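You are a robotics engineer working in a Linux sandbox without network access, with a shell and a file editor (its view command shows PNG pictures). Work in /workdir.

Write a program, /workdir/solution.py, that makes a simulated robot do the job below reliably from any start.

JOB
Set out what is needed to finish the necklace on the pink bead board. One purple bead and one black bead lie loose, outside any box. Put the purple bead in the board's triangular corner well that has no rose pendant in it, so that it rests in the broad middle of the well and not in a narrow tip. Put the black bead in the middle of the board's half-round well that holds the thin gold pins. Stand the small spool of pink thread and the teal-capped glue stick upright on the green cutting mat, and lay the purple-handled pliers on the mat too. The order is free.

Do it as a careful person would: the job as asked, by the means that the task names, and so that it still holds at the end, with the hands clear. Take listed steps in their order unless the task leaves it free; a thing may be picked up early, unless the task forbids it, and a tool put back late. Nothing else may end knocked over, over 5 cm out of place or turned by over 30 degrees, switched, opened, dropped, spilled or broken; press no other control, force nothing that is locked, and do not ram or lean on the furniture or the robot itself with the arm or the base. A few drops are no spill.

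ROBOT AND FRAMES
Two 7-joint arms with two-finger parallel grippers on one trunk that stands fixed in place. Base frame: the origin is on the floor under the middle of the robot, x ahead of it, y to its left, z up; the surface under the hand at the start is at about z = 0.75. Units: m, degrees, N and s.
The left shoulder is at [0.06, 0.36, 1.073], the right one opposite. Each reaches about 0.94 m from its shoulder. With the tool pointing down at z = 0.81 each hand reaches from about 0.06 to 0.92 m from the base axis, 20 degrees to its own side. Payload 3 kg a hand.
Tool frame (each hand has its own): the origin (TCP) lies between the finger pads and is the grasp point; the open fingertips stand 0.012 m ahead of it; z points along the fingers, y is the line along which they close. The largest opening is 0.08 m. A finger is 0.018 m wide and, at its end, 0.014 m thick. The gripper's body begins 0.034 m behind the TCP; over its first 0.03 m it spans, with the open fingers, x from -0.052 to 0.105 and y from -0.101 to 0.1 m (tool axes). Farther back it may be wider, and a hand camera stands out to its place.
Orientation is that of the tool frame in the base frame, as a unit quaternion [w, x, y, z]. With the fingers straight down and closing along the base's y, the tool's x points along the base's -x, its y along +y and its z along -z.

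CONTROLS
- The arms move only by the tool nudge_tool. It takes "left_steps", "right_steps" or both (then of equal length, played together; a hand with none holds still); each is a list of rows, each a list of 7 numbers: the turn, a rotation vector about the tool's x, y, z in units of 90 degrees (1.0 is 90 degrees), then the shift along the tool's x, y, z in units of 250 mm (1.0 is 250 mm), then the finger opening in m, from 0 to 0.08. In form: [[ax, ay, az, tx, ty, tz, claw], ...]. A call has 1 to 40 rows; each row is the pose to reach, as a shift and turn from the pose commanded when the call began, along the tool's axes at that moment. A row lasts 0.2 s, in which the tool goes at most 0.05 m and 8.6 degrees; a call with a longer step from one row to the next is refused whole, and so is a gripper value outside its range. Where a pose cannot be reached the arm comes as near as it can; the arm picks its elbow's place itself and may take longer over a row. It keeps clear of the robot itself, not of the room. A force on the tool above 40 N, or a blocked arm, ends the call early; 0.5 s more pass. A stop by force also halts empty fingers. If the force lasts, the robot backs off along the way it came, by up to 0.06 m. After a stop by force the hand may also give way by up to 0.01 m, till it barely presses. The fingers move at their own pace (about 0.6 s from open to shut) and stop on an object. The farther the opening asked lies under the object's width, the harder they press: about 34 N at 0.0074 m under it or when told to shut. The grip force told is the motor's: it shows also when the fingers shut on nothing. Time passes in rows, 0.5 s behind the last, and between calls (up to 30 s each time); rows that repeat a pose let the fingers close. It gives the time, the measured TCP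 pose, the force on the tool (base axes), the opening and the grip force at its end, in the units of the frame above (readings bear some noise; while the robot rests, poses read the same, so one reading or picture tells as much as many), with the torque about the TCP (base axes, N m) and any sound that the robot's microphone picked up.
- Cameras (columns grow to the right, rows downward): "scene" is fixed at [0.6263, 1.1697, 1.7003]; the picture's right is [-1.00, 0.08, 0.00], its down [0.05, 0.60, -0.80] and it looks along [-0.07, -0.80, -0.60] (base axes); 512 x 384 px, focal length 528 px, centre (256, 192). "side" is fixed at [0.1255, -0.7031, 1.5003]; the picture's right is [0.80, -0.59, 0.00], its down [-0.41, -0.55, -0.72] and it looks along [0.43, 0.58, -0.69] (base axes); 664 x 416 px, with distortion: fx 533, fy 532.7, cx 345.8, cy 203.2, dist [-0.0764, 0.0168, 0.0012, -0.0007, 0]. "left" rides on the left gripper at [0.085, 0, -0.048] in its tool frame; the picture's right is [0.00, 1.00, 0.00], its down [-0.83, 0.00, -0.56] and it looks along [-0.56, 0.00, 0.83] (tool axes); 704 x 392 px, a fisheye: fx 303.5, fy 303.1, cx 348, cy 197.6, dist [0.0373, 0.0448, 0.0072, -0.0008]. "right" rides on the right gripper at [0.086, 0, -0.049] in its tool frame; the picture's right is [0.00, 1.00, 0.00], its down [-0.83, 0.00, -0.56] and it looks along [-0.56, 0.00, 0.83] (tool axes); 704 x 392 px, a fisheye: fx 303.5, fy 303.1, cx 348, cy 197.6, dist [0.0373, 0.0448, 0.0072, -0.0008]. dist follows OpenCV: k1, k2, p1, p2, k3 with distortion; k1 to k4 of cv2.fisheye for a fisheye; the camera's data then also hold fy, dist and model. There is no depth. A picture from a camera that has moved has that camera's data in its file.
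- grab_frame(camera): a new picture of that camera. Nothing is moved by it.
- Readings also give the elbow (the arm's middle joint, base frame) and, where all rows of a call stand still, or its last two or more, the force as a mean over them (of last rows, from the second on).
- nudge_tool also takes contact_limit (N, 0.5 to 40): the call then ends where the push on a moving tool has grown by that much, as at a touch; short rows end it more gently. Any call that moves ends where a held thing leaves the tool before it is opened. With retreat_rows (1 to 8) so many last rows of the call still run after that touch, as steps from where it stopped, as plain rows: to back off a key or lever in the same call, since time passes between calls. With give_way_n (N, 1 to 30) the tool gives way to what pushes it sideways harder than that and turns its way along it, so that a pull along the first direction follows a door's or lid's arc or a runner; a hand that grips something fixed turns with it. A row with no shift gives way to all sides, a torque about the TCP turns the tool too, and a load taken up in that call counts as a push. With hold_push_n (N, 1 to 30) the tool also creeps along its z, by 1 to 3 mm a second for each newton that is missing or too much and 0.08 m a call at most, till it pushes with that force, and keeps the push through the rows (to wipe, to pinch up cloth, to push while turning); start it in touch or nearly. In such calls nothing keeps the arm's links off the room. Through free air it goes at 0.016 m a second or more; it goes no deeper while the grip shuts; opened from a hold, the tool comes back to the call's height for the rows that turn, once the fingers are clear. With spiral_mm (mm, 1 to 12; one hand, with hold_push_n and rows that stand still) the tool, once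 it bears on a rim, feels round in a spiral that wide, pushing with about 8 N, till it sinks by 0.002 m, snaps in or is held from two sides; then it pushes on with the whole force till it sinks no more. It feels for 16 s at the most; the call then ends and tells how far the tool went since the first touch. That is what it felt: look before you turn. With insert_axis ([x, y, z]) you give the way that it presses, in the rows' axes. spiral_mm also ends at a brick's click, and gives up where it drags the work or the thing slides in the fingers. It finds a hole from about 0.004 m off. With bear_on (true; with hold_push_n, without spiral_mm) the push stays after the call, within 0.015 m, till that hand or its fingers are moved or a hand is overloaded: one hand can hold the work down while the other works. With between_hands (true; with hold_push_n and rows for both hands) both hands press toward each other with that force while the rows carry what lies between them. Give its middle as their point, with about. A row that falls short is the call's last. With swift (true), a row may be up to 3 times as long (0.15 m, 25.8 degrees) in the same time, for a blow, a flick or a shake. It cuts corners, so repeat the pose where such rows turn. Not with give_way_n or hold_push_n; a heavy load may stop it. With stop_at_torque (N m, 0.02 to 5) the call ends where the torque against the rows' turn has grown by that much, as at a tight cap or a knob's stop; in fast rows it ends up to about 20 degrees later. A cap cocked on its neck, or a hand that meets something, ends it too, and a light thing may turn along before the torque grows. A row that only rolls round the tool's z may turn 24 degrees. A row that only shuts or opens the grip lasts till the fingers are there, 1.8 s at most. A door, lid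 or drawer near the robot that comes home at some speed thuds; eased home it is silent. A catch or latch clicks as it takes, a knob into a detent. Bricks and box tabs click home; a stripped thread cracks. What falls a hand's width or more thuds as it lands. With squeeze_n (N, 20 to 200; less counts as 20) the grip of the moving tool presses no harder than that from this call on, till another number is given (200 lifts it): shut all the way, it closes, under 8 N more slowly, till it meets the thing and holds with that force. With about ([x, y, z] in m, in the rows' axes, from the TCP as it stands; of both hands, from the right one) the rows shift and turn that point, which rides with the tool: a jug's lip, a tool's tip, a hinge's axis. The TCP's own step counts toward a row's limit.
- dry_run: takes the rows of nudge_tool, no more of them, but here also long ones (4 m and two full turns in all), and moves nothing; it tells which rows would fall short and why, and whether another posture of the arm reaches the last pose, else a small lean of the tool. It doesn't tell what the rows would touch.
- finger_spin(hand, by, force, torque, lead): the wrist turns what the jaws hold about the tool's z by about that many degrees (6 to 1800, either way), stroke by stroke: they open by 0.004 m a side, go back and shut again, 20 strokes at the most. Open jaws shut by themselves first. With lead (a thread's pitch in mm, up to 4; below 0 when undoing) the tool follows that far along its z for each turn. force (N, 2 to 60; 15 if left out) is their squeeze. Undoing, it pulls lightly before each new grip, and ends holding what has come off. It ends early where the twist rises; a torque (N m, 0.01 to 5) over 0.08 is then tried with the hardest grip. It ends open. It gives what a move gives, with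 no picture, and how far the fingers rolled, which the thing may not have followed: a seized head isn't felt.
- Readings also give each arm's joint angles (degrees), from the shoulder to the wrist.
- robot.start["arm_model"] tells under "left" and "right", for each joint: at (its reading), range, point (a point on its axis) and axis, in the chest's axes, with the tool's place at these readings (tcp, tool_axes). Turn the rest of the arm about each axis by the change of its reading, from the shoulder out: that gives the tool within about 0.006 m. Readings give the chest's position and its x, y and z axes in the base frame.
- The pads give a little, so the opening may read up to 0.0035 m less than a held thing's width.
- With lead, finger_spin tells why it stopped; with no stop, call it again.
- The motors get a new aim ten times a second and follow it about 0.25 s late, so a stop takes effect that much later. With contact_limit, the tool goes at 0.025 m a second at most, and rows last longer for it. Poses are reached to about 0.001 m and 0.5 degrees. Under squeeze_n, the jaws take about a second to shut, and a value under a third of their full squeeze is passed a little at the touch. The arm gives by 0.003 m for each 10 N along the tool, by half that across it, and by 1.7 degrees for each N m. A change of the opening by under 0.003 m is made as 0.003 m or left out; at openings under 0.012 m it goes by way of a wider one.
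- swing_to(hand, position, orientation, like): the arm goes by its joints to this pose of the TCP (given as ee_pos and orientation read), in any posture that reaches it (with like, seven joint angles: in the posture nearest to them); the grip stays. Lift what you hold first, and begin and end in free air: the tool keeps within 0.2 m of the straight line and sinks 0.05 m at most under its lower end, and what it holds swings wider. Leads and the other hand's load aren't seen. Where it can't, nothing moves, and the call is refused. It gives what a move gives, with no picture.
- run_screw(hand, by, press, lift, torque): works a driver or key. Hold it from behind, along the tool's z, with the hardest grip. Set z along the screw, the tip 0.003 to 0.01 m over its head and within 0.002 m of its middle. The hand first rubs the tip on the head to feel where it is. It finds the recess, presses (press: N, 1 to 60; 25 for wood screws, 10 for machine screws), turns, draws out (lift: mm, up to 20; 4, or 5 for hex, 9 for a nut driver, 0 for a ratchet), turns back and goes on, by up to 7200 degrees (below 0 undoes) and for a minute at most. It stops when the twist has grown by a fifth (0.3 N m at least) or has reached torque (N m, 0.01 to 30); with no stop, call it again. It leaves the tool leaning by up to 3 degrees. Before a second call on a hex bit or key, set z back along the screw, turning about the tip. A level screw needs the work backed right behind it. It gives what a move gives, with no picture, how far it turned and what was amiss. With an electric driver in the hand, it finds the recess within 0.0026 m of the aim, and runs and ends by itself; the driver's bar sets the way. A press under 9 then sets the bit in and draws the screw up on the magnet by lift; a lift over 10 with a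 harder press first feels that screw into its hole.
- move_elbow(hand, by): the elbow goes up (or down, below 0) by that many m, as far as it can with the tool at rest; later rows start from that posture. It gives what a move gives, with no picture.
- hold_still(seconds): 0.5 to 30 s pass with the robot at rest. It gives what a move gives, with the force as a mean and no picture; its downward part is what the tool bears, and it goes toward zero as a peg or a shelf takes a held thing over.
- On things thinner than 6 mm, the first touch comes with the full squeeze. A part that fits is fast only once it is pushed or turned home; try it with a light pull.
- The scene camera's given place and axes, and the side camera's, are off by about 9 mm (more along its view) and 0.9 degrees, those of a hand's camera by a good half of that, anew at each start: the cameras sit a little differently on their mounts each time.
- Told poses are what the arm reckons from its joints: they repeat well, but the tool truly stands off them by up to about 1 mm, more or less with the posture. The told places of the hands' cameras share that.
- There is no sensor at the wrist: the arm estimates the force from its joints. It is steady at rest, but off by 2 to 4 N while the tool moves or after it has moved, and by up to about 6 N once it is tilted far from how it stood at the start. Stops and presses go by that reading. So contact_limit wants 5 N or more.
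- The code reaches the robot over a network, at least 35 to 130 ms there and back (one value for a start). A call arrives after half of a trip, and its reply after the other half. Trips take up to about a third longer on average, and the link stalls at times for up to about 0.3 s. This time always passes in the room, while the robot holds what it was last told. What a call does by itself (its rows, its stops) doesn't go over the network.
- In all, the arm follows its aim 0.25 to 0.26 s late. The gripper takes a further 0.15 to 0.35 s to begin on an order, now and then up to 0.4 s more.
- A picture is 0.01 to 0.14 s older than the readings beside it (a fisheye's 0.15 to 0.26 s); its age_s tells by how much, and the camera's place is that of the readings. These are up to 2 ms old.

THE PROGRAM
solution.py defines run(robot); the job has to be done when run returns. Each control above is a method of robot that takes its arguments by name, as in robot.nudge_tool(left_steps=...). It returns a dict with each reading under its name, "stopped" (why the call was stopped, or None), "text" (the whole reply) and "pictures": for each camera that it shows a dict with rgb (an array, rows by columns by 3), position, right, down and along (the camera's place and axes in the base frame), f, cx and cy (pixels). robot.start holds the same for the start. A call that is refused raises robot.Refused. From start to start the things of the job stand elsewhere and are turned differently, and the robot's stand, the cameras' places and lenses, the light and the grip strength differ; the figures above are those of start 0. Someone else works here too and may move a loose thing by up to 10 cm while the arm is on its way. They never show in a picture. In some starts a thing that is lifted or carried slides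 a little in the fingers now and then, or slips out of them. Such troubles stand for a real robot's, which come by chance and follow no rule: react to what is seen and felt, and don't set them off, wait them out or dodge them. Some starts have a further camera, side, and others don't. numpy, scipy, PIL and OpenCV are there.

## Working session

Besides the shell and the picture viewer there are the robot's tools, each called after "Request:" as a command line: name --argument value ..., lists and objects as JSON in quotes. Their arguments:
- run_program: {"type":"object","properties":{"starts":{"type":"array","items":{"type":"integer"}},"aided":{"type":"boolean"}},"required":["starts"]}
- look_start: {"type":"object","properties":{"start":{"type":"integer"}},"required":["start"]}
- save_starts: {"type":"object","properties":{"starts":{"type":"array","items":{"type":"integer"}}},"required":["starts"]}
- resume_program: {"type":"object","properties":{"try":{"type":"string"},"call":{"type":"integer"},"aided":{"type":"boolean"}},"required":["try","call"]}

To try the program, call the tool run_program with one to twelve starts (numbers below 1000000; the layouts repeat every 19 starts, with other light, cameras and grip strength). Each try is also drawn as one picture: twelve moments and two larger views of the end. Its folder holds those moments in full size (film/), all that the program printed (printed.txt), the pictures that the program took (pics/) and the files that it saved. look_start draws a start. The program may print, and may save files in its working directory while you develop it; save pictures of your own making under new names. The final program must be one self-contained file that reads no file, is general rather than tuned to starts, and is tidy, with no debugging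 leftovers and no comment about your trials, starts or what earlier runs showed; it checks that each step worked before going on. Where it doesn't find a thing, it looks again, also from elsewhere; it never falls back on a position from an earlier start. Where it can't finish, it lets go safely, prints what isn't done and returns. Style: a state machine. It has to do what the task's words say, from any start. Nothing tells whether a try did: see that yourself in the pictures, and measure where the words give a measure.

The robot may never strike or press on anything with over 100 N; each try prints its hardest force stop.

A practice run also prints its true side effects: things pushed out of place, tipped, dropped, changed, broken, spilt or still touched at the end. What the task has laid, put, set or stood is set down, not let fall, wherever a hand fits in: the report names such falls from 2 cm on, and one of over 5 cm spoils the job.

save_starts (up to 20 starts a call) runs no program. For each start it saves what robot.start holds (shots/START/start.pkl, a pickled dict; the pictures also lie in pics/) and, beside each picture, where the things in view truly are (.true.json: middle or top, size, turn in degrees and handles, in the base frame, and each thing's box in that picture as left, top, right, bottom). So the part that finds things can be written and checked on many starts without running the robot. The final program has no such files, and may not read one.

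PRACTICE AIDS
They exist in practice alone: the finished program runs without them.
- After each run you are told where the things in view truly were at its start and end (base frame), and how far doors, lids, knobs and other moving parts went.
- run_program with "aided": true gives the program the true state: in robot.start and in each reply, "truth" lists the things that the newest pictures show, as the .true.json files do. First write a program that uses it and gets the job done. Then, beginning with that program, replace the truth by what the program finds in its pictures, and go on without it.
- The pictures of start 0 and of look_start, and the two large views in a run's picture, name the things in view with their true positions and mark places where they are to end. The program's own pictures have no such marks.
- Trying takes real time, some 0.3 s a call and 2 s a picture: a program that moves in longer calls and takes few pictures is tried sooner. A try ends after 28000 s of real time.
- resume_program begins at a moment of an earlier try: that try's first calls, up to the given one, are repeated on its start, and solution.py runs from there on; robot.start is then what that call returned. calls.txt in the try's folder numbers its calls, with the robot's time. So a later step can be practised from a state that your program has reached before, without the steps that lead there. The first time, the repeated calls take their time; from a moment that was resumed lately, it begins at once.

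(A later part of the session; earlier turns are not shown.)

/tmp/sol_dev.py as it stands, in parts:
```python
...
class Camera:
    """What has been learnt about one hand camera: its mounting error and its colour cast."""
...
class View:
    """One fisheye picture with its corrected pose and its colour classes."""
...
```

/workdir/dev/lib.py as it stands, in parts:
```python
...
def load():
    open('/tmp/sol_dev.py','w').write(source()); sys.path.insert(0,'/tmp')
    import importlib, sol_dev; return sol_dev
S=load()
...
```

Request:
run_program --starts '[1019,1020,1021,1022,1023,1024,1025]'

```text
start 1019: the program ran to its end; ended at 370 s after 189 calls; force stops 0; side effects: none; picture: runs/023_start1019/film.png
truly, at the start (base frame, m): 8 mm purple pearl bead middle [0.391, 0.072, 0.754], turned 29.0 degrees; bead board corner well top [0.694, -0.042, 0.755], turned -90.0 degrees; 8 mm black pearl bead middle [0.409, -0.153, 0.754], turned -157.0 degrees; bead board pin well top [0.763, 0.042, 0.755], turned -90.0 degrees; thread spool middle [0.493, 0.142, 0.771], turned -153.0 degrees; cutting mat middle [0.818, 0.05, 0.751], turned -90.0 degrees; glue stick middle [0.51, 0.25, 0.79], turned -90.0 degrees; pliers middle [0.685, -0.396, 0.758], turned -163.0 degrees; glue stick cap middle [0.51, 0.25, 0.831], turned -90.0 degrees; rose pendant middle [0.68, 0.115, 0.769], turned -90.0 degrees; bead organiser lid middle [0.86, -0.217, 0.777], turned to -0.0 degrees (shut 0.0, open 110.0); bead organiser box middle [0.86, -0.218, 0.764], turned -89.0 degrees; beading line spool middle [0.771, 0.266, 0.773], turned -90.0 degrees; ruler middle [0.75, -0.48, 0.751], turned 2.0 degrees; bead design board middle [0.816, 0.043, 0.759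], turned -90.0 degrees; 4 mm silver ring lid middle [0.819, 0.223, 0.767], turned to -0.0 degrees (shut 0.0, open 105.0)
truly, at the end (base frame, m): bead board corner well top [0.694, -0.042, 0.755], turned -90.0 degrees; bead board pin well top [0.763, 0.042, 0.755], turned -90.0 degrees; thread spool middle [0.63, 0.19, 0.774], turned -152.0 degrees; cutting mat middle [0.818, 0.05, 0.751], turned -90.0 degrees; glue stick middle [0.63, 0.32, 0.793], turned -90.0 degrees; pliers middle [0.712, -0.174, 0.761], turned 33.0 degrees; glue stick cap middle [0.63, 0.32, 0.834], turned -90.0 degrees; microfibre cloth middle [0.708, 0.583, 0.753], its own corners [[0.603, 0.681, 0.754], [0.608, 0.484, 0.753], [0.806, 0.488, 0.753], [0.802, 0.685, 0.754]], 100% lying open; teaspoon middle [0.69, -0.55, 0.757], turned -5.0 degrees
truly, parts that move: bead organiser lid turns from 0 (shut) to 110 (open) degrees: -0 at the start, -0 to -0 on the way, -0 at the end; 4 mm silver ring lid turns from 0 (shut) to 105 (open) degrees: -0 at the start, -0 to -0 on the way, -0 at the end; 4 mm gold ring lid turns from 0 (shut) to 105 (open) degrees: -0 at the start, -0 to -0 on the way, -0 at the end; 5 mm gold ring lid turns from 0 (shut) to 105 (open) degrees: -0 at the start, -0 to -0 on the way, -0 at the end; 6 mm gold ring lid turns from 0 (shut) to 105 (open) degrees: -0 at the start, -0 to -0 on the way, -0 at the end; 5 mm silver ring lid turns from 0 (shut) to 105 (open) degrees: -0 at the start, -0 to -0 on the way, -0 at the end; 6 mm silver ring lid turns from 0 (shut) to 105 (open) degrees: -0 at the start, -0 to -0 on the way, -0 at the end

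start 1020: the program ran to its end; ended at 318 s after 176 calls; force stops 0; side effects: none; picture: runs/023_start1020/film.png
truly, at the start (base frame, m): 8 mm purple pearl bead middle [0.374, -0.058, 0.754], turned -9.0 degrees; bead board corner well top [0.644, -0.092, 0.755], turned -90.0 degrees; bead board pin well top [0.713, -0.008, 0.755], turned -90.0 degrees; thread spool middle [0.416, -0.14, 0.771], turned 79.0 degrees; cutting mat middle [0.768, 0.0, 0.751], turned -90.0 degrees; glue stick middle [0.46, 0.2, 0.79], turned -90.0 degrees; pliers middle [0.341, -0.529, 0.758], turned 35.0 degrees; beading line spool middle [0.721, 0.216, 0.773], turned -90.0 degrees; rose pendant middle [0.63, 0.065, 0.769], turned -90.0 degrees; 4 mm silver ring lid middle [0.769, 0.173, 0.767], turned to -0.0 degrees (shut 0.0, open 105.0); 4 mm gold ring lid middle [0.769, 0.141, 0.767], turned to -0.0 degrees (shut 0.0, open 105.0); glue stick cap middle [0.46, 0.2, 0.831], turned -90.0 degrees; 5 mm silver ring lid middle [0.79, 0.174, 0.767], turned to -0.0 degrees (shut 0.0, open 105.0); 5 mm gold ring lid middle [0.79, 0.14, 0.767], turned to -0.0 degrees (shut 0.0, open 105.0); 6 mm silver ring lid middle [0.809, 0.174, 0.767], turned to -0.0 degrees (shut 0.0, open 105.0); 6 mm gold ring lid middle [0.81, 0.14, 0.767], turned to -0.0 degrees (shut 0.0, open 105.0)
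truly, at the end (base frame, m): bead board corner well top [0.644, -0.092, 0.755], turned -90.0 degrees; bead board pin well top [0.713, -0.008, 0.755], turned -90.0 degrees; thread spool middle [0.57, 0.032, 0.774], turned 78.0 degrees; cutting mat middle [0.768, 0.0, 0.751], turned -90.0 degrees; glue stick middle [0.581, 0.22, 0.793], turned -90.0 degrees; pliers middle [0.654, -0.226, 0.761], turned 30.0 degrees; microfibre cloth middle [0.658, 0.533, 0.753], its own corners [[0.553, 0.631, 0.754], [0.558, 0.434, 0.753], [0.756, 0.438, 0.753], [0.752, 0.635, 0.754]], 100% lying open; teaspoon middle [0.64, -0.6, 0.757], turned -5.0 degrees; gift box middle [0.64, 0.7, 0.764], turned -84.0 degrees; ruler middle [0.7, -0.53, 0.751], turned 2.0 degrees; glue stick cap middle [0.58, 0.22, 0.834], turned -90.0 degrees; gift box lid middle [0.6, 0.82, 0.758], turned -94.0 degrees
truly, parts that move: 4 mm silver ring lid turns from 0 (shut) to 105 (open) degrees: -0 at the start, -0 to -0 on the way, -0 at the end; 4 mm gold ring lid turns from 0 (shut) to 105 (open) degrees: -0 at the start, -0 to -0 on the way, -0 at the end; 5 mm silver ring lid turns from 0 (shut) to 105 (open) degrees: -0 at the start, -0 to -0 on the way, -0 at the end; 5 mm gold ring lid turns from 0 (shut) to 105 (open) degrees: -0 at the start, -0 to -0 on the way, -0 at the end; 6 mm silver ring lid turns from 0 (shut) to 105 (open) degrees: -0 at the start, -0 to -0 on the way, -0 at the end; 6 mm gold ring lid turns from 0 (shut) to 105 (open) degrees: -0 at the start, -0 to -0 on the way, -0 at the end; bead organiser lid turns from 0 (shut) to 110 (open) degrees: -0 at the start, -0 to -0 on the way, -0 at the end; kitchen scale tare button slides from 0 (shut) to 2 (open) mm: -0 at the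 start, -0 to -0 on the way, -0 at the end

start 1021: the program ran to its end; ended at 505 s after 243 calls; force stops 0; side effects: none; picture: runs/023_start1021/film.png
truly, at the start (base frame, m): 8 mm purple pearl bead middle [0.544, -0.285, 0.754], turned 105.0 degrees; bead board corner well top [0.744, -0.092, 0.755], turned -90.0 degrees; 8 mm black pearl bead middle [0.456, -0.183, 0.754], turned 88.0 degrees; bead board pin well top [0.813, -0.007, 0.755], turned -90.0 degrees; thread spool middle [0.52, -0.025, 0.771], turned 7.0 degrees; cutting mat middle [0.868, 0.0, 0.751], turned -90.0 degrees; glue stick middle [0.56, 0.2, 0.79], turned -90.0 degrees; pliers middle [0.425, -0.342, 0.758], turned -89.0 degrees; glue stick cap middle [0.56, 0.2, 0.831], turned -90.0 degrees; rose pendant middle [0.73, 0.066, 0.769], turned -90.0 degrees; beading line spool middle [0.821, 0.216, 0.773], turned -90.0 degrees; 4 mm gold ring lid middle [0.869, 0.141, 0.767], turned to -0.0 degrees (shut 0.0, open 105.0); 4 mm silver ring lid middle [0.869, 0.173, 0.767], turned to -0.0 degrees (shut 0.0, open 105.0); 5 mm gold ring lid middle [0.89, 0.14, 0.767], turned to -0.0 degrees (shut 0.0, open 105.0); 5 mm silver ring lid middle [0.889, 0.174, 0.767], turned to -0.0 degrees (shut 0.0, open 105.0); bead design board middle [0.866, -0.007, 0.759], turned -90.0 degrees
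truly, at the end (base frame, m): bead board corner well top [0.744, -0.092, 0.755], turned -90.0 degrees; bead board pin well top [0.813, -0.007, 0.755], turned -90.0 degrees; thread spool middle [0.67, 0.029, 0.774], turned 1.0 degrees; cutting mat middle [0.868, 0.0, 0.751], turned -90.0 degrees; glue stick middle [0.679, 0.19, 0.793], turned -90.0 degrees; pliers middle [0.754, -0.231, 0.761], turned 30.0 degrees
truly, parts that move: 4 mm gold ring lid turns from 0 (shut) to 105 (open) degrees: -0 at the start, -0 to -0 on the way, -0 at the end; 4 mm silver ring lid turns from 0 (shut) to 105 (open) degrees: -0 at the start, -0 to -0 on the way, -0 at the end; 5 mm gold ring lid turns from 0 (shut) to 105 (open) degrees: -0 at the start, -0 to -0 on the way, -0 at the end; 5 mm silver ring lid turns from 0 (shut) to 105 (open) degrees: -0 at the start, -0 to -0 on the way, -0 at the end; bead organiser lid turns from 0 (shut) to 110 (open) degrees: -0 at the start, -0 to -0 on the way, -0 at the end; 6 mm silver ring lid turns from 0 (shut) to 105 (open) degrees: -0 at the start, -0 to -0 on the way, -0 at the end; 6 mm gold ring lid turns from 0 (shut) to 105 (open) degrees: -0 at the start, -0 to -0 on the way, -0 at the end; 7 mm gold ring lid turns from 0 (shut) to 105 (open) degrees: -0 at the start, -0 to -0 on the way, -0 at the end

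start 1022: the program ran to its end; ended at 370 s after 194 calls; force stops 0; side effects: none; picture: runs/023_start1022/film.png
truly, at the start (base frame, m): 8 mm purple pearl bead middle [0.455, -0.158, 0.754], turned -34.0 degrees; bead board corner well top [0.744, 0.008, 0.755], turned -90.0 degrees; 8 mm black pearl bead middle [0.441, -0.058, 0.754], turned 77.0 degrees; bead board pin well top [0.813, 0.092, 0.755], turned -90.0 degrees; thread spool middle [0.508, 0.103, 0.771], turned -32.0 degrees; cutting mat middle [0.868, 0.1, 0.751], turned -90.0 degrees; glue stick middle [0.56, 0.3, 0.79], turned -90.0 degrees; pliers middle [0.546, -0.305, 0.758], turned -53.0 degrees; glue stick cap middle [0.56, 0.3, 0.831], turned -90.0 degrees; rose pendant middle [0.73, 0.165, 0.769], turned -90.0 degrees; beading line spool middle [0.821, 0.316, 0.773], turned -90.0 degrees; ruler middle [0.8, -0.43, 0.751], turned 2.0 degrees; bead organiser lid middle [0.91, -0.167, 0.777], turned to -0.0 degrees (shut 0.0, open 110.0); bead organiser box middle [0.91, -0.168, 0.764], turned -89.0 degrees; 4 mm gold ring lid middle [0.869, 0.241, 0.767], turned to -0.0 degrees (shut 0.0, open 105.0); 4 mm silver ring lid middle [0.869, 0.273, 0.767], turned to -0.0 degrees (shut 0.0, open 105.0)
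truly, at the end (base frame, m): bead board corner well top [0.744, 0.008, 0.755], turned -90.0 degrees; bead board pin well top [0.813, 0.092, 0.755], turned -90.0 degrees; thread spool middle [0.671, 0.179, 0.774], turned -32.0 degrees; cutting mat middle [0.868, 0.1, 0.751], turned -90.0 degrees; glue stick middle [0.681, 0.329, 0.793], turned -90.0 degrees; pliers middle [0.73, -0.13, 0.761], turned -45.0 degrees; glue stick cap middle [0.681, 0.329, 0.834], turned -90.0 degrees
truly, parts that move: bead organiser lid turns from 0 (shut) to 110 (open) degrees: -0 at the start, -0 to -0 on the way, -0 at the end; 4 mm gold ring lid turns from 0 (shut) to 105 (open) degrees: -0 at the start, -0 to -0 on the way, -0 at the end; 4 mm silver ring lid turns from 0 (shut) to 105 (open) degrees: -0 at the start, -0 to -0 on the way, -0 at the end; kitchen scale tare button slides from 0 (shut) to 2 (open) mm: -0 at the start, -0 to -0 on the way, -0 at the end; 5 mm gold ring lid turns from 0 (shut) to 105 (open) degrees: -0 at the start, -0 to -0 on the way, -0 at the end; 5 mm silver ring lid turns from 0 (shut) to 105 (open) degrees: -0 at the start, -0 to -0 on the way, -0 at the end; 6 mm silver ring lid turns from 0 (shut) to 105 (open) degrees: -0 at the start, -0 to -0 on the way, -0 at the end

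start 1023: the program ran to its end; ended at 375 s after 186 calls; force stops 0; side effects: none; picture: runs/023_start1023/film.png
truly, at the start (base frame, m): 8 mm purple pearl bead middle [0.404, -0.059, 0.754], turned -150.0 degrees; bead board corner well top [0.694, 0.008, 0.755], turned -90.0 degrees; bead board pin well top [0.763, 0.092, 0.755], turned -90.0 degrees; thread spool middle [0.432, 0.012, 0.771], turned -165.0 degrees; cutting mat middle [0.818, 0.1, 0.751], turned -90.0 degrees; glue stick middle [0.51, 0.3, 0.79], turned -90.0 degrees; pliers middle [0.584, -0.28, 0.758], turned -147.0 degrees; glue stick cap middle [0.51, 0.3, 0.831], turned -90.0 degrees; rose pendant middle [0.68, 0.165, 0.769], turned -90.0 degrees; beading line spool middle [0.771, 0.316, 0.773], turned -90.0 degrees; bead organiser lid middle [0.86, -0.167, 0.777], turned to -0.0 degrees (shut 0.0, open 110.0); bead organiser box middle [0.86, -0.168, 0.764], turned -89.0 degrees; 4 mm silver ring lid middle [0.819, 0.273, 0.767], turned to -0.0 degrees (shut 0.0, open 105.0); 4 mm gold ring lid middle [0.819, 0.241, 0.767], turned to -0.0 degrees (shut 0.0, open 105.0); 5 mm silver ring lid middle [0.84, 0.274, 0.767], turned to -0.0 degrees (shut 0.0, open 105.0); 5 mm gold ring lid middle [0.84, 0.24, 0.767], turned to -0.0 degrees (shut 0.0, open 105.0)
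truly, at the end (base frame, m): bead board corner well top [0.694, 0.008, 0.755], turned -90.0 degrees; bead board pin well top [0.763, 0.092, 0.755], turned -90.0 degrees; thread spool middle [0.621, 0.131, 0.774], turned -164.0 degrees; cutting mat middle [0.818, 0.1, 0.751], turned -90.0 degrees; glue stick middle [0.63, 0.329, 0.793], turned -90.0 degrees; pliers middle [0.684, -0.112, 0.761], turned 135.0 degrees; glue stick cap middle [0.63, 0.329, 0.834], turned -90.0 degrees; teaspoon middle [0.69, -0.5, 0.757], turned -5.0 degrees; microfibre cloth middle [0.708, 0.633, 0.753], its own corners [[0.603, 0.731, 0.754], [0.608, 0.534, 0.753], [0.806, 0.538, 0.753], [0.802, 0.735, 0.754]], 100% lying open
truly, parts that move: bead organiser lid turns from 0 (shut) to 110 (open) degrees: -0 at the start, -0 to -0 on the way, -0 at the end; 4 mm silver ring lid turns from 0 (shut) to 105 (open) degrees: -0 at the start, -0 to -0 on the way, -0 at the end; 4 mm gold ring lid turns from 0 (shut) to 105 (open) degrees: -0 at the start, -0 to -0 on the way, -0 at the end; 5 mm silver ring lid turns from 0 (shut) to 105 (open) degrees: -0 at the start, -0 to -0 on the way, -0 at the end; 5 mm gold ring lid turns from 0 (shut) to 105 (open) degrees: -0 at the start, -0 to -0 on the way, -0 at the end; kitchen scale tare button slides from 0 (shut) to 2 (open) mm: -0 at the start, -0 to -0 on the way, -0 at the end; 6 mm gold ring lid turns from 0 (shut) to 105 (open) degrees: -0 at the start, -0 to -0 on the way, -0 at the end; 6 mm silver ring lid turns from 0 (shut) to 105 (open) degrees: -0 at the start, -0 to -0 on the way, -0 at the end

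start 1024: the program ran to its end; ended at 386 s after 205 calls; force stops 0; side effects: none; picture: runs/023_start1024/film.png
truly, at the start (base frame, m): 8 mm purple pearl bead middle [0.449, -0.13, 0.754], turned -51.0 degrees; bead board corner well top [0.694, -0.042, 0.755], turned -90.0 degrees; 8 mm black pearl bead middle [0.4, -0.242, 0.754], turned -142.0 degrees; bead board pin well top [0.763, 0.043, 0.755], turned -90.0 degrees; thread spool middle [0.42, 0.096, 0.771], turned 135.0 degrees; cutting mat middle [0.818, 0.05, 0.751], turned -90.0 degrees; glue stick middle [0.51, 0.25, 0.79], turned -90.0 degrees; pliers middle [0.503, -0.464, 0.758], turned -20.0 degrees; glue stick cap middle [0.51, 0.25, 0.831], turned -90.0 degrees; beading line spool middle [0.771, 0.266, 0.773], turned -90.0 degrees; rose pendant middle [0.68, 0.116, 0.769], turned -90.0 degrees; 4 mm silver ring lid middle [0.819, 0.223, 0.767], turned to -0.0 degrees (shut 0.0, open 105.0); 4 mm gold ring lid middle [0.819, 0.191, 0.767], turned to -0.0 degrees (shut 0.0, open 105.0); 5 mm gold ring lid middle [0.84, 0.19, 0.767], turned to -0.0 degrees (shut 0.0, open 105.0); 6 mm silver ring lid middle [0.859, 0.224, 0.767], turned to -0.0 degrees (shut 0.0, open 105.0); findings box middle [0.869, 0.207, 0.76], turned -90.0 degrees
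truly, at the end (base frame, m): bead board corner well top [0.694, -0.042, 0.755], turned -90.0 degrees; bead board pin well top [0.764, 0.043, 0.755], turned -90.0 degrees; thread spool middle [0.62, 0.08, 0.774], turned 135.0 degrees; cutting mat middle [0.818, 0.05, 0.751], turned -90.0 degrees; glue stick middle [0.632, 0.23, 0.793], turned -90.0 degrees; pliers middle [0.704, -0.178, 0.761], turned 30.0 degrees; microfibre cloth middle [0.708, 0.583, 0.753], its own corners [[0.603, 0.681, 0.754], [0.607, 0.484, 0.753], [0.806, 0.488, 0.753], [0.801, 0.685, 0.754]], 100% lying open; teaspoon middle [0.69, -0.55, 0.757], turned -5.0 degrees
truly, parts that move: 4 mm silver ring lid turns from 0 (shut) to 105 (open) degrees: -0 at the start, -0 to -0 on the way, -0 at the end; 4 mm gold ring lid turns from 0 (shut) to 105 (open) degrees: -0 at the start, -0 to -0 on the way, -0 at the end; 5 mm gold ring lid turns from 0 (shut) to 105 (open) degrees: -0 at the start, -0 to -0 on the way, -0 at the end; 6 mm silver ring lid turns from 0 (shut) to 105 (open) degrees: -0 at the start, -0 to -0 on the way, -0 at the end; bead organiser lid turns from 0 (shut) to 110 (open) degrees: -0 at the start, -0 to -0 on the way, -0 at the end; 6 mm gold ring lid turns from 0 (shut) to 105 (open) degrees: -0 at the start, -0 to -0 on the way, -0 at the end; 5 mm silver ring lid turns from 0 (shut) to 105 (open) degrees: -0 at the start, -0 to -0 on the way, -0 at the end; kitchen scale tare button slides from 0 (shut) to 2 (open) mm: -0 at the start, -0 to -0 on the way, -0 at the end

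start 1025: the program ran to its end; ended at 335 s after 183 calls; force stops 0; side effects: none; picture: runs/023_start1025/film.png
truly, at the start (base frame, m): 8 mm purple pearl bead middle [0.46, 0.114, 0.754], turned -169.0 degrees; bead board corner well top [0.644, 0.008, 0.755], turned -90.0 degrees; 8 mm black pearl bead middle [0.585, -0.225, 0.754], turned -136.0 degrees; bead board pin well top [0.713, 0.092, 0.755], turned -90.0 degrees; thread spool middle [0.427, 0.226, 0.771], turned -21.0 degrees; cutting mat middle [0.768, 0.1, 0.751], turned -90.0 degrees; glue stick middle [0.46, 0.3, 0.79], turned -90.0 degrees; pliers middle [0.409, -0.351, 0.758], turned 168.0 degrees; glue stick cap middle [0.46, 0.3, 0.831], turned -90.0 degrees; rose pendant middle [0.63, 0.165, 0.769], turned -90.0 degrees; bead organiser lid middle [0.81, -0.167, 0.777], turned to -0.0 degrees (shut 0.0, open 110.0); bead organiser box middle [0.81, -0.168, 0.764], turned -89.0 degrees; beading line spool middle [0.721, 0.316, 0.773], turned -90.0 degrees; ruler middle [0.7, -0.43, 0.751], turned 2.0 degrees; 4 mm silver ring lid middle [0.769, 0.273, 0.767], turned to -0.0 degrees (shut 0.0, open 105.0); 4 mm gold ring lid middle [0.769, 0.241, 0.767], turned to -0.0 degrees (shut 0.0, open 105.0)
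truly, at the end (base frame, m): 8 mm purple pearl bead middle [0.644, 0.009, 0.759], turned -109.0 degrees; bead board corner well top [0.644, 0.008, 0.755], turned -90.0 degrees; 8 mm black pearl bead middle [0.707, 0.095, 0.759], turned -48.0 degrees; bead board pin well top [0.713, 0.092, 0.755], turned -90.0 degrees; thread spool middle [0.582, 0.239, 0.774], turned -36.0 degrees; cutting mat middle [0.768, 0.1, 0.751], turned -90.0 degrees; glue stick middle [0.592, 0.37, 0.793], turned -90.0 degrees; pliers middle [0.631, -0.109, 0.761], turned 135.0 degrees; glue stick cap middle [0.592, 0.37, 0.834], turned -90.0 degrees; kitchen scale tare button middle [0.609, -0.746, 0.769], slid to -0.0 (shut 0.0, open 0.002); teaspoon middle [0.64, -0.5, 0.757], turned -5.0 degrees; microfibre cloth middle [0.658, 0.633, 0.753], its own corners [[0.553, 0.731, 0.754], [0.558, 0.534, 0.753], [0.756, 0.538, 0.753], [0.752, 0.735, 0.754]], 100% lying open; ruler middle [0.7, -0.43, 0.751], turned 2.0 degrees; kitchen scale middle [0.7, -0.7, 0.759], turned -96.0 degrees
truly, parts that move: bead organiser lid turns from 0 (shut) to 110 (open) degrees: -0 at the start, -0 to -0 on the way, -0 at the end; 4 mm silver ring lid turns from 0 (shut) to 105 (open) degrees: -0 at the start, -0 to -0 on the way, -0 at the end; 4 mm gold ring lid turns from 0 (shut) to 105 (open) degrees: -0 at the start, -0 to -0 on the way, -0 at the end; kitchen scale tare button slides from 0 (shut) to 2 (open) mm: -0 at the start, -0 to -0 on the way, -0 at the end; 5 mm gold ring lid turns from 0 (shut) to 105 (open) degrees: -0 at the start, -0 to -0 on the way, -0 at the end; 6 mm gold ring lid turns from 0 (shut) to 105 (open) degrees: -0 at the start, -0 to -0 on the way, -0 at the end; 5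 mm silver ring lid turns from 0 (shut) to 105 (open) degrees: -0 at the start, -0 to -0 on the way, -0 at the end; 6 mm silver ring lid turns from 0 (shut) to 105 (open) degrees: -0 at the start, -0 to -0 on the way, -0 at the end
```

```bash
cd /workdir; for d in runs/023_*; do echo "$d: printed=[$(cat $d/printed.txt)] pics=$(( $(ls $d/pics | wc -l) / 2 - 4 ))"; done; python dev/wells.py 023 && cp view/t.png view/wells023.png
```

```text
runs/023_start1019: printed=[] pics=54
runs/023_start1020: printed=[] pics=51
runs/023_start1021: printed=[] pics=63
runs/023_start1022: printed=[] pics=56
runs/023_start1023: printed=[] pics=51
runs/023_start1024: printed=[] pics=56
runs/023_start1025: printed=[] pics=51
start1019 corner [0.696, -0.044] off [0.4, -1.0] pins [0.765, 0.041] off [-1.6, -1.4]
start1020 corner [0.645, -0.092] off [-0.2, -0.7] pins [0.713, -0.007] off [2.3, -0.0]
start1021 corner [0.744, -0.092] off [-0.0, 0.0] pins [0.813, -0.007] off [-0.8, -0.5]
start1022 corner [0.745, 0.007] off [0.8, 1.3] pins [0.814, 0.093] off [2.1, -6.4]
start1023 corner [0.695, 0.007] off [-1.0, 2.3] pins [0.763, 0.093] off [0.4, 1.1]
start1024 corner [0.695, -0.045] off [-2.5, 0.7] pins [0.763, 0.041] off [-2.2, 1.1]
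start1025 corner [0.643, 0.007] off [-0.5, 1.8] pins [0.712, 0.093] off [-6.2, 2.6]
```

View /workdir/view/wells023.png

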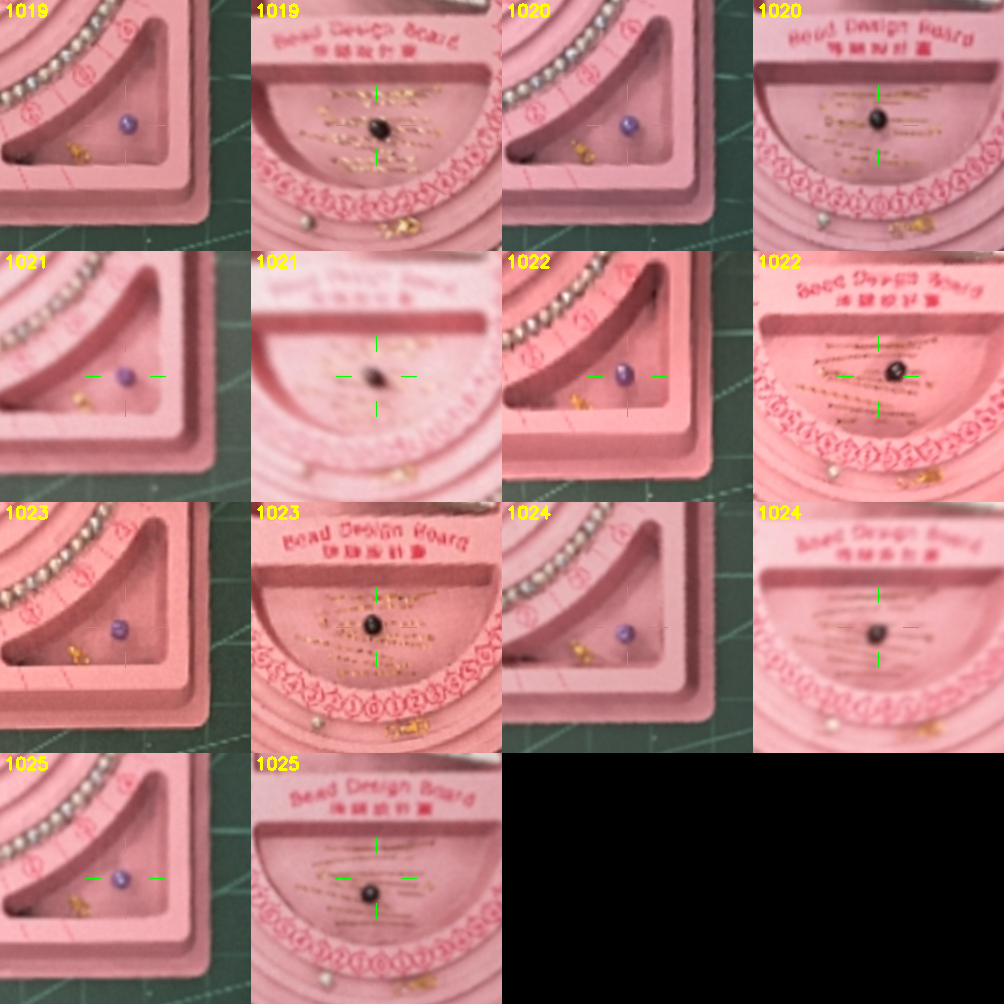

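```bash
cd /workdir && cat > dev/story.py <<'E'
"""What the pictures of an unaided run show of each thing, in order: story.py <run dir>..."""
import sys; sys.path.insert(0,'/workdir/dev')
from lib import *
def load_view(f,cam):
    p=dict(json.load(open(f[:-4]+'.json'))); p['rgb']=cv2.imread(f)[:,:,::-1].copy(); return S.View(p,cam)
for d in sys.argv[1:]:
    d='/workdir/runs/'+d
    fs=[f for f in sorted(glob.glob(d+'/pics/*.png')) if not os.path.basename(f).startswith('000')]
    cams={h:S.Camera() for h in('left','right')}
    V=[(os.path.basename(f)[:3],os.path.basename(f)[4:-4],load_view(f,cams[os.path.basename(f)[4:-4]])) for f in fs]
    out=[]
    for n,h,v in V[14:-10]:
        o=v.told_origin; a=v.told_axes[:,2]; p=o+a*(0.76-o[2])/a[2]
        kind='look' if o[2]>0.96 else 'hover' if a[2]<-0.92 else 'held'
        if kind!='look': p=o+v.told_axes@np.array([0,0.085*0.83-0.048*0.56,0.085*0.56+0.048*0.83])
        out.append(f'{n}{h[0]} {kind}({p[0]:.2f},{p[1]:.2f})')
    print(os.path.basename(d),' '.join(out),'\n')
E
python dev/story.py 022_start1015 022_start1017 023_start1019 023_start1021 023_start1022 023_start1024
```

```text
022_start1015 040l look(0.52,0.29) 042l look(0.53,0.31) 046l look(0.52,0.30) 055l held(0.51,0.30) 057l held(0.63,0.37) 068l look(0.64,0.36) 070l look(0.64,0.38) 074r look(0.37,-0.13) 077r look(0.37,-0.13) 080r hover(0.37,-0.09) 099r look(0.67,-0.13) 102r look(0.67,-0.13) 106l look(0.58,0.15) 108l look(0.57,0.15) 111l hover(0.57,0.15) 115l look(0.57,0.15) 117l look(0.58,0.15) 119l look(0.55,0.21) 121l look(0.55,0.21) 125l hover(0.54,0.21) 142l look(0.63,0.24) 144l look(0.63,0.24) 147l look(0.52,-0.14) 149l look(0.52,-0.14) 152l hover(0.52,-0.13) 168l look(0.69,0.01) 170l look(0.69,0.01) 174r look(0.67,-0.24) 177r look(0.67,-0.25) 180r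 hover(0.67,-0.24) 201l look(0.76,0.10) 203l look(0.76,0.10) 

022_start1017 040l look(0.52,0.29) 042l look(0.52,0.30) 046l look(0.51,0.30) 055l held(0.51,0.30) 057l held(0.63,0.33) 068l look(0.64,0.34) 070l look(0.64,0.32) 074r look(0.34,-0.44) 076r look(0.34,-0.44) 080r hover(0.36,-0.41) 083r look(0.35,-0.45) 086r look(0.34,-0.45) 088r look(0.37,-0.49) 091r look(0.37,-0.49) 094r hover(0.41,-0.46) 114r look(0.67,-0.14) 116r look(0.67,-0.14) 119r look(0.43,0.16) 121r look(0.42,0.16) 124r hover(0.42,0.16) 143l look(0.62,0.13) 145l look(0.62,0.13) 147l look(0.56,-0.05) 150l look(0.56,-0.05) 153l hover(0.56,-0.05) 169l look(0.69,0.01) 171l look(0.69,0.01) 174r look(0.57,-0.21) 176r look(0.57,-0.22) 181l hover(0.57,-0.21) 199l look(0.76,0.09) 201l look(0.76,0.10) 

023_start1019 040l look(0.52,0.24) 042l look(0.53,0.25) 046l look(0.52,0.25) 055l held(0.51,0.25) 057l held(0.63,0.32) 068l look(0.64,0.31) 070l look(0.64,0.33) 074r look(0.72,-0.39) 077r look(0.72,-0.40) 080r hover(0.69,-0.40) 084r look(0.72,-0.39) 086r look(0.72,-0.39) 092r hover(0.69,-0.36) 111r look(0.67,-0.19) 114r look(0.67,-0.19) 116r look(0.50,0.14) 118r look(0.50,0.15) 123l hover(0.49,0.14) 141l look(0.63,0.18) 143l look(0.63,0.19) 145l look(0.39,0.07) 147l look(0.39,0.07) 151l hover(0.39,0.07) 169r look(0.69,-0.05) 171r look(0.70,-0.05) 173r look(0.41,-0.16) 175r look(0.41,-0.15) 179r hover(0.41,-0.15) 196r look(0.76,0.04) 198r look(0.77,0.04) 

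023_start1021 040l look(0.57,0.19) 042l look(0.58,0.20) 046l look(0.57,0.20) 055l held(0.56,0.20) 057l held(0.68,0.19) 068l look(0.69,0.19) 070l look(0.69,0.18) 074r look(0.43,-0.30) 076r look(0.43,-0.31) 080r hover(0.43,-0.34) 094r look(0.50,-0.32) 096r look(0.50,-0.32) 098r look(0.47,-0.29) 101r look(0.47,-0.29) 104r hover(0.48,-0.32) 123r look(0.72,-0.24) 125r look(0.72,-0.24) 128r look(0.53,-0.02) 130r look(0.52,-0.02) 135r hover(0.52,-0.02) 145r look(0.53,-0.02) 149r look(0.52,-0.02) 151r look(0.52,-0.02) 154r look(0.53,-0.03) 158r look(0.61,-0.01) 161r look(0.61,-0.01) 166r hover(0.61,-0.01) 184l look(0.67,0.03) 187l look(0.67,0.03) 191r look(0.55,-0.28) 194r look(0.54,-0.28) 198r hover(0.55,-0.28) 214r look(0.74,-0.09) 217r look(0.75,-0.09) 221r look(0.46,-0.18) 224r look(0.46,-0.18) 228r hover(0.46,-0.18) 248r look(0.81,-0.01) 252r look(0.81,-0.01) 

023_start1022 040l look(0.57,0.29) 042l look(0.57,0.31) 046l look(0.57,0.30) 055l held(0.56,0.30) 057l held(0.68,0.33) 068l look(0.69,0.34) 070l look(0.69,0.32) 074r look(0.53,-0.27) 077r look(0.53,-0.27) 080r hover(0.55,-0.30) 084r look(0.53,-0.27) 086r look(0.53,-0.27) 089r look(0.58,-0.33) 091r look(0.58,-0.33) 094r hover(0.62,-0.32) 113r look(0.71,-0.10) 115r look(0.71,-0.10) 117r look(0.51,0.11) 120r look(0.51,0.11) 124l hover(0.50,0.10) 142l look(0.67,0.18) 144l look(0.67,0.18) 146l look(0.45,-0.16) 149l look(0.45,-0.16) 153r hover(0.45,-0.16) 171r look(0.74,0.01) 174r look(0.74,0.01) 176r look(0.44,-0.06) 178r look(0.44,-0.06) 183l hover(0.44,-0.06) 201l look(0.81,0.09) 203l look(0.81,0.10) 

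023_start1024 040l look(0.52,0.24) 042l look(0.53,0.25) 046l look(0.51,0.25) 055l held(0.51,0.25) 057l held(0.63,0.23) 068l look(0.64,0.22) 070l look(0.64,0.23) 074r look(0.47,-0.44) 076r look(0.47,-0.44) 080r hover(0.51,-0.46) 100r look(0.67,-0.19) 103r look(0.67,-0.19) 105r look(0.42,0.10) 107r look(0.42,0.10) 111r hover(0.42,0.10) 128r look(0.62,0.09) 131r look(0.63,0.08) 133r look(0.45,-0.13) 135r look(0.45,-0.13) 138r hover(0.45,-0.13) 154r look(0.69,-0.04) 157r look(0.69,-0.04) 159r look(0.40,-0.24) 161r look(0.40,-0.24) 166l hover(0.40,-0.24) 184l look(0.76,0.04) 186l look(0.76,0.04) 188l look(0.76,0.04) 190l look(0.76,0.04) 195l hover(0.77,0.03) 213l look(0.76,0.04) 215l look(0.76,0.04) 
```

```bash
cd /workdir && python - <<'E'
import cv2,glob,numpy as np
L=[('023_start1021','076'),('023_start1021','094'),('023_start1021','130'),('023_start1021','145'),('023_start1019','077'),('023_start1019','084'),('023_start1024','186'),('023_start1024','215')]
T=[]
for d,n in L:
    im=cv2.imread(glob.glob(f'runs/{d}/pics/{n}_*.png')[0])
    im=cv2.resize(im[148:248,283:413],(260,200),interpolation=cv2.INTER_CUBIC) if '1024' in d else cv2.resize(im[40:340,153:543],(260,200),interpolation=cv2.INTER_AREA)
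    cv2.putText(im,d[9:]+' #'+n,(4,16),0,0.5,(0,255,255),2); T.append(im)
cv2.imwrite('view/retry.png',np.vstack([np.hstack(T[:4]),np.hstack(T[4:])]))
E
sed -n '74,92p' runs/023_start1021/calls.txt | tr '\n' ';'; echo; sed -n '124,142p' runs/023_start1021/calls.txt | tr '\n' ';'
```

```text
74 140.8 s nudge_tool;75 140.9 s grab_frame;76 143.9 s nudge_tool;77 144.0 s grab_frame;78 145.7 s nudge_tool;79 145.8 s grab_frame;80 148.8 s nudge_tool;81 148.8 s grab_frame;82 149.5 s dry_run;83 152.5 s nudge_tool;84 152.6 s grab_frame;85 155.3 s nudge_tool;86 158.2 s nudge_tool;87 159.6 s nudge_tool;88 161.0 s nudge_tool;89 163.0 s nudge_tool;90 164.4 s nudge_tool;91 167.6 s nudge_tool;92 171.0 s nudge_tool;
124 231.2 s grab_frame;125 235.8 s nudge_tool;126 239.6 s nudge_tool;127 239.7 s grab_frame;128 243.9 s nudge_tool;129 247.9 s nudge_tool;130 247.9 s grab_frame;131 252.0 s nudge_tool;132 255.9 s nudge_tool;133 256.0 s grab_frame;134 260.8 s nudge_tool;135 260.8 s dry_run;136 265.0 s nudge_tool;137 265.1 s grab_frame;138 267.0 s nudge_tool;139 270.5 s nudge_tool;140 271.9 s nudge_tool;141 273.3 s nudge_tool;142 276.7 s nudge_tool;
```

View /workdir/view/retry.png

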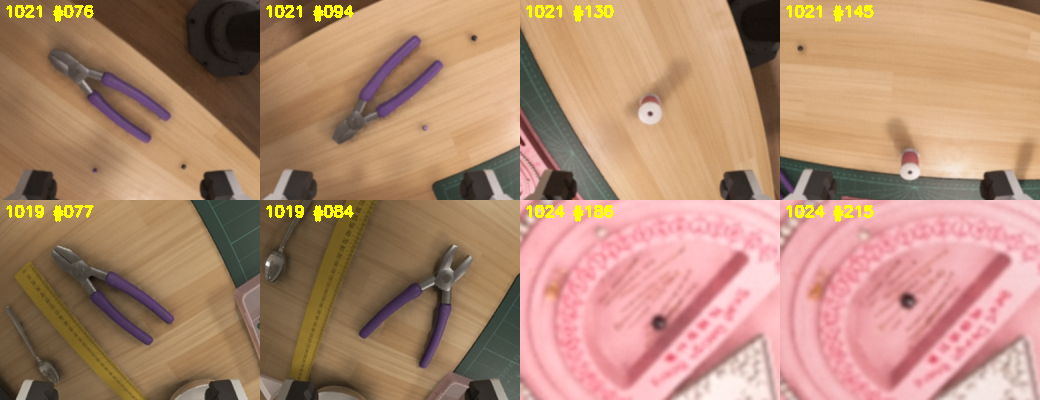

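```bash
cd /workdir && md5sum solution.py dev/final_v2.py
```

```text
422df2c360ba714c2c233f9537d8eb96  solution.py
422df2c360ba714c2c233f9537d8eb96  dev/final_v2.py
```

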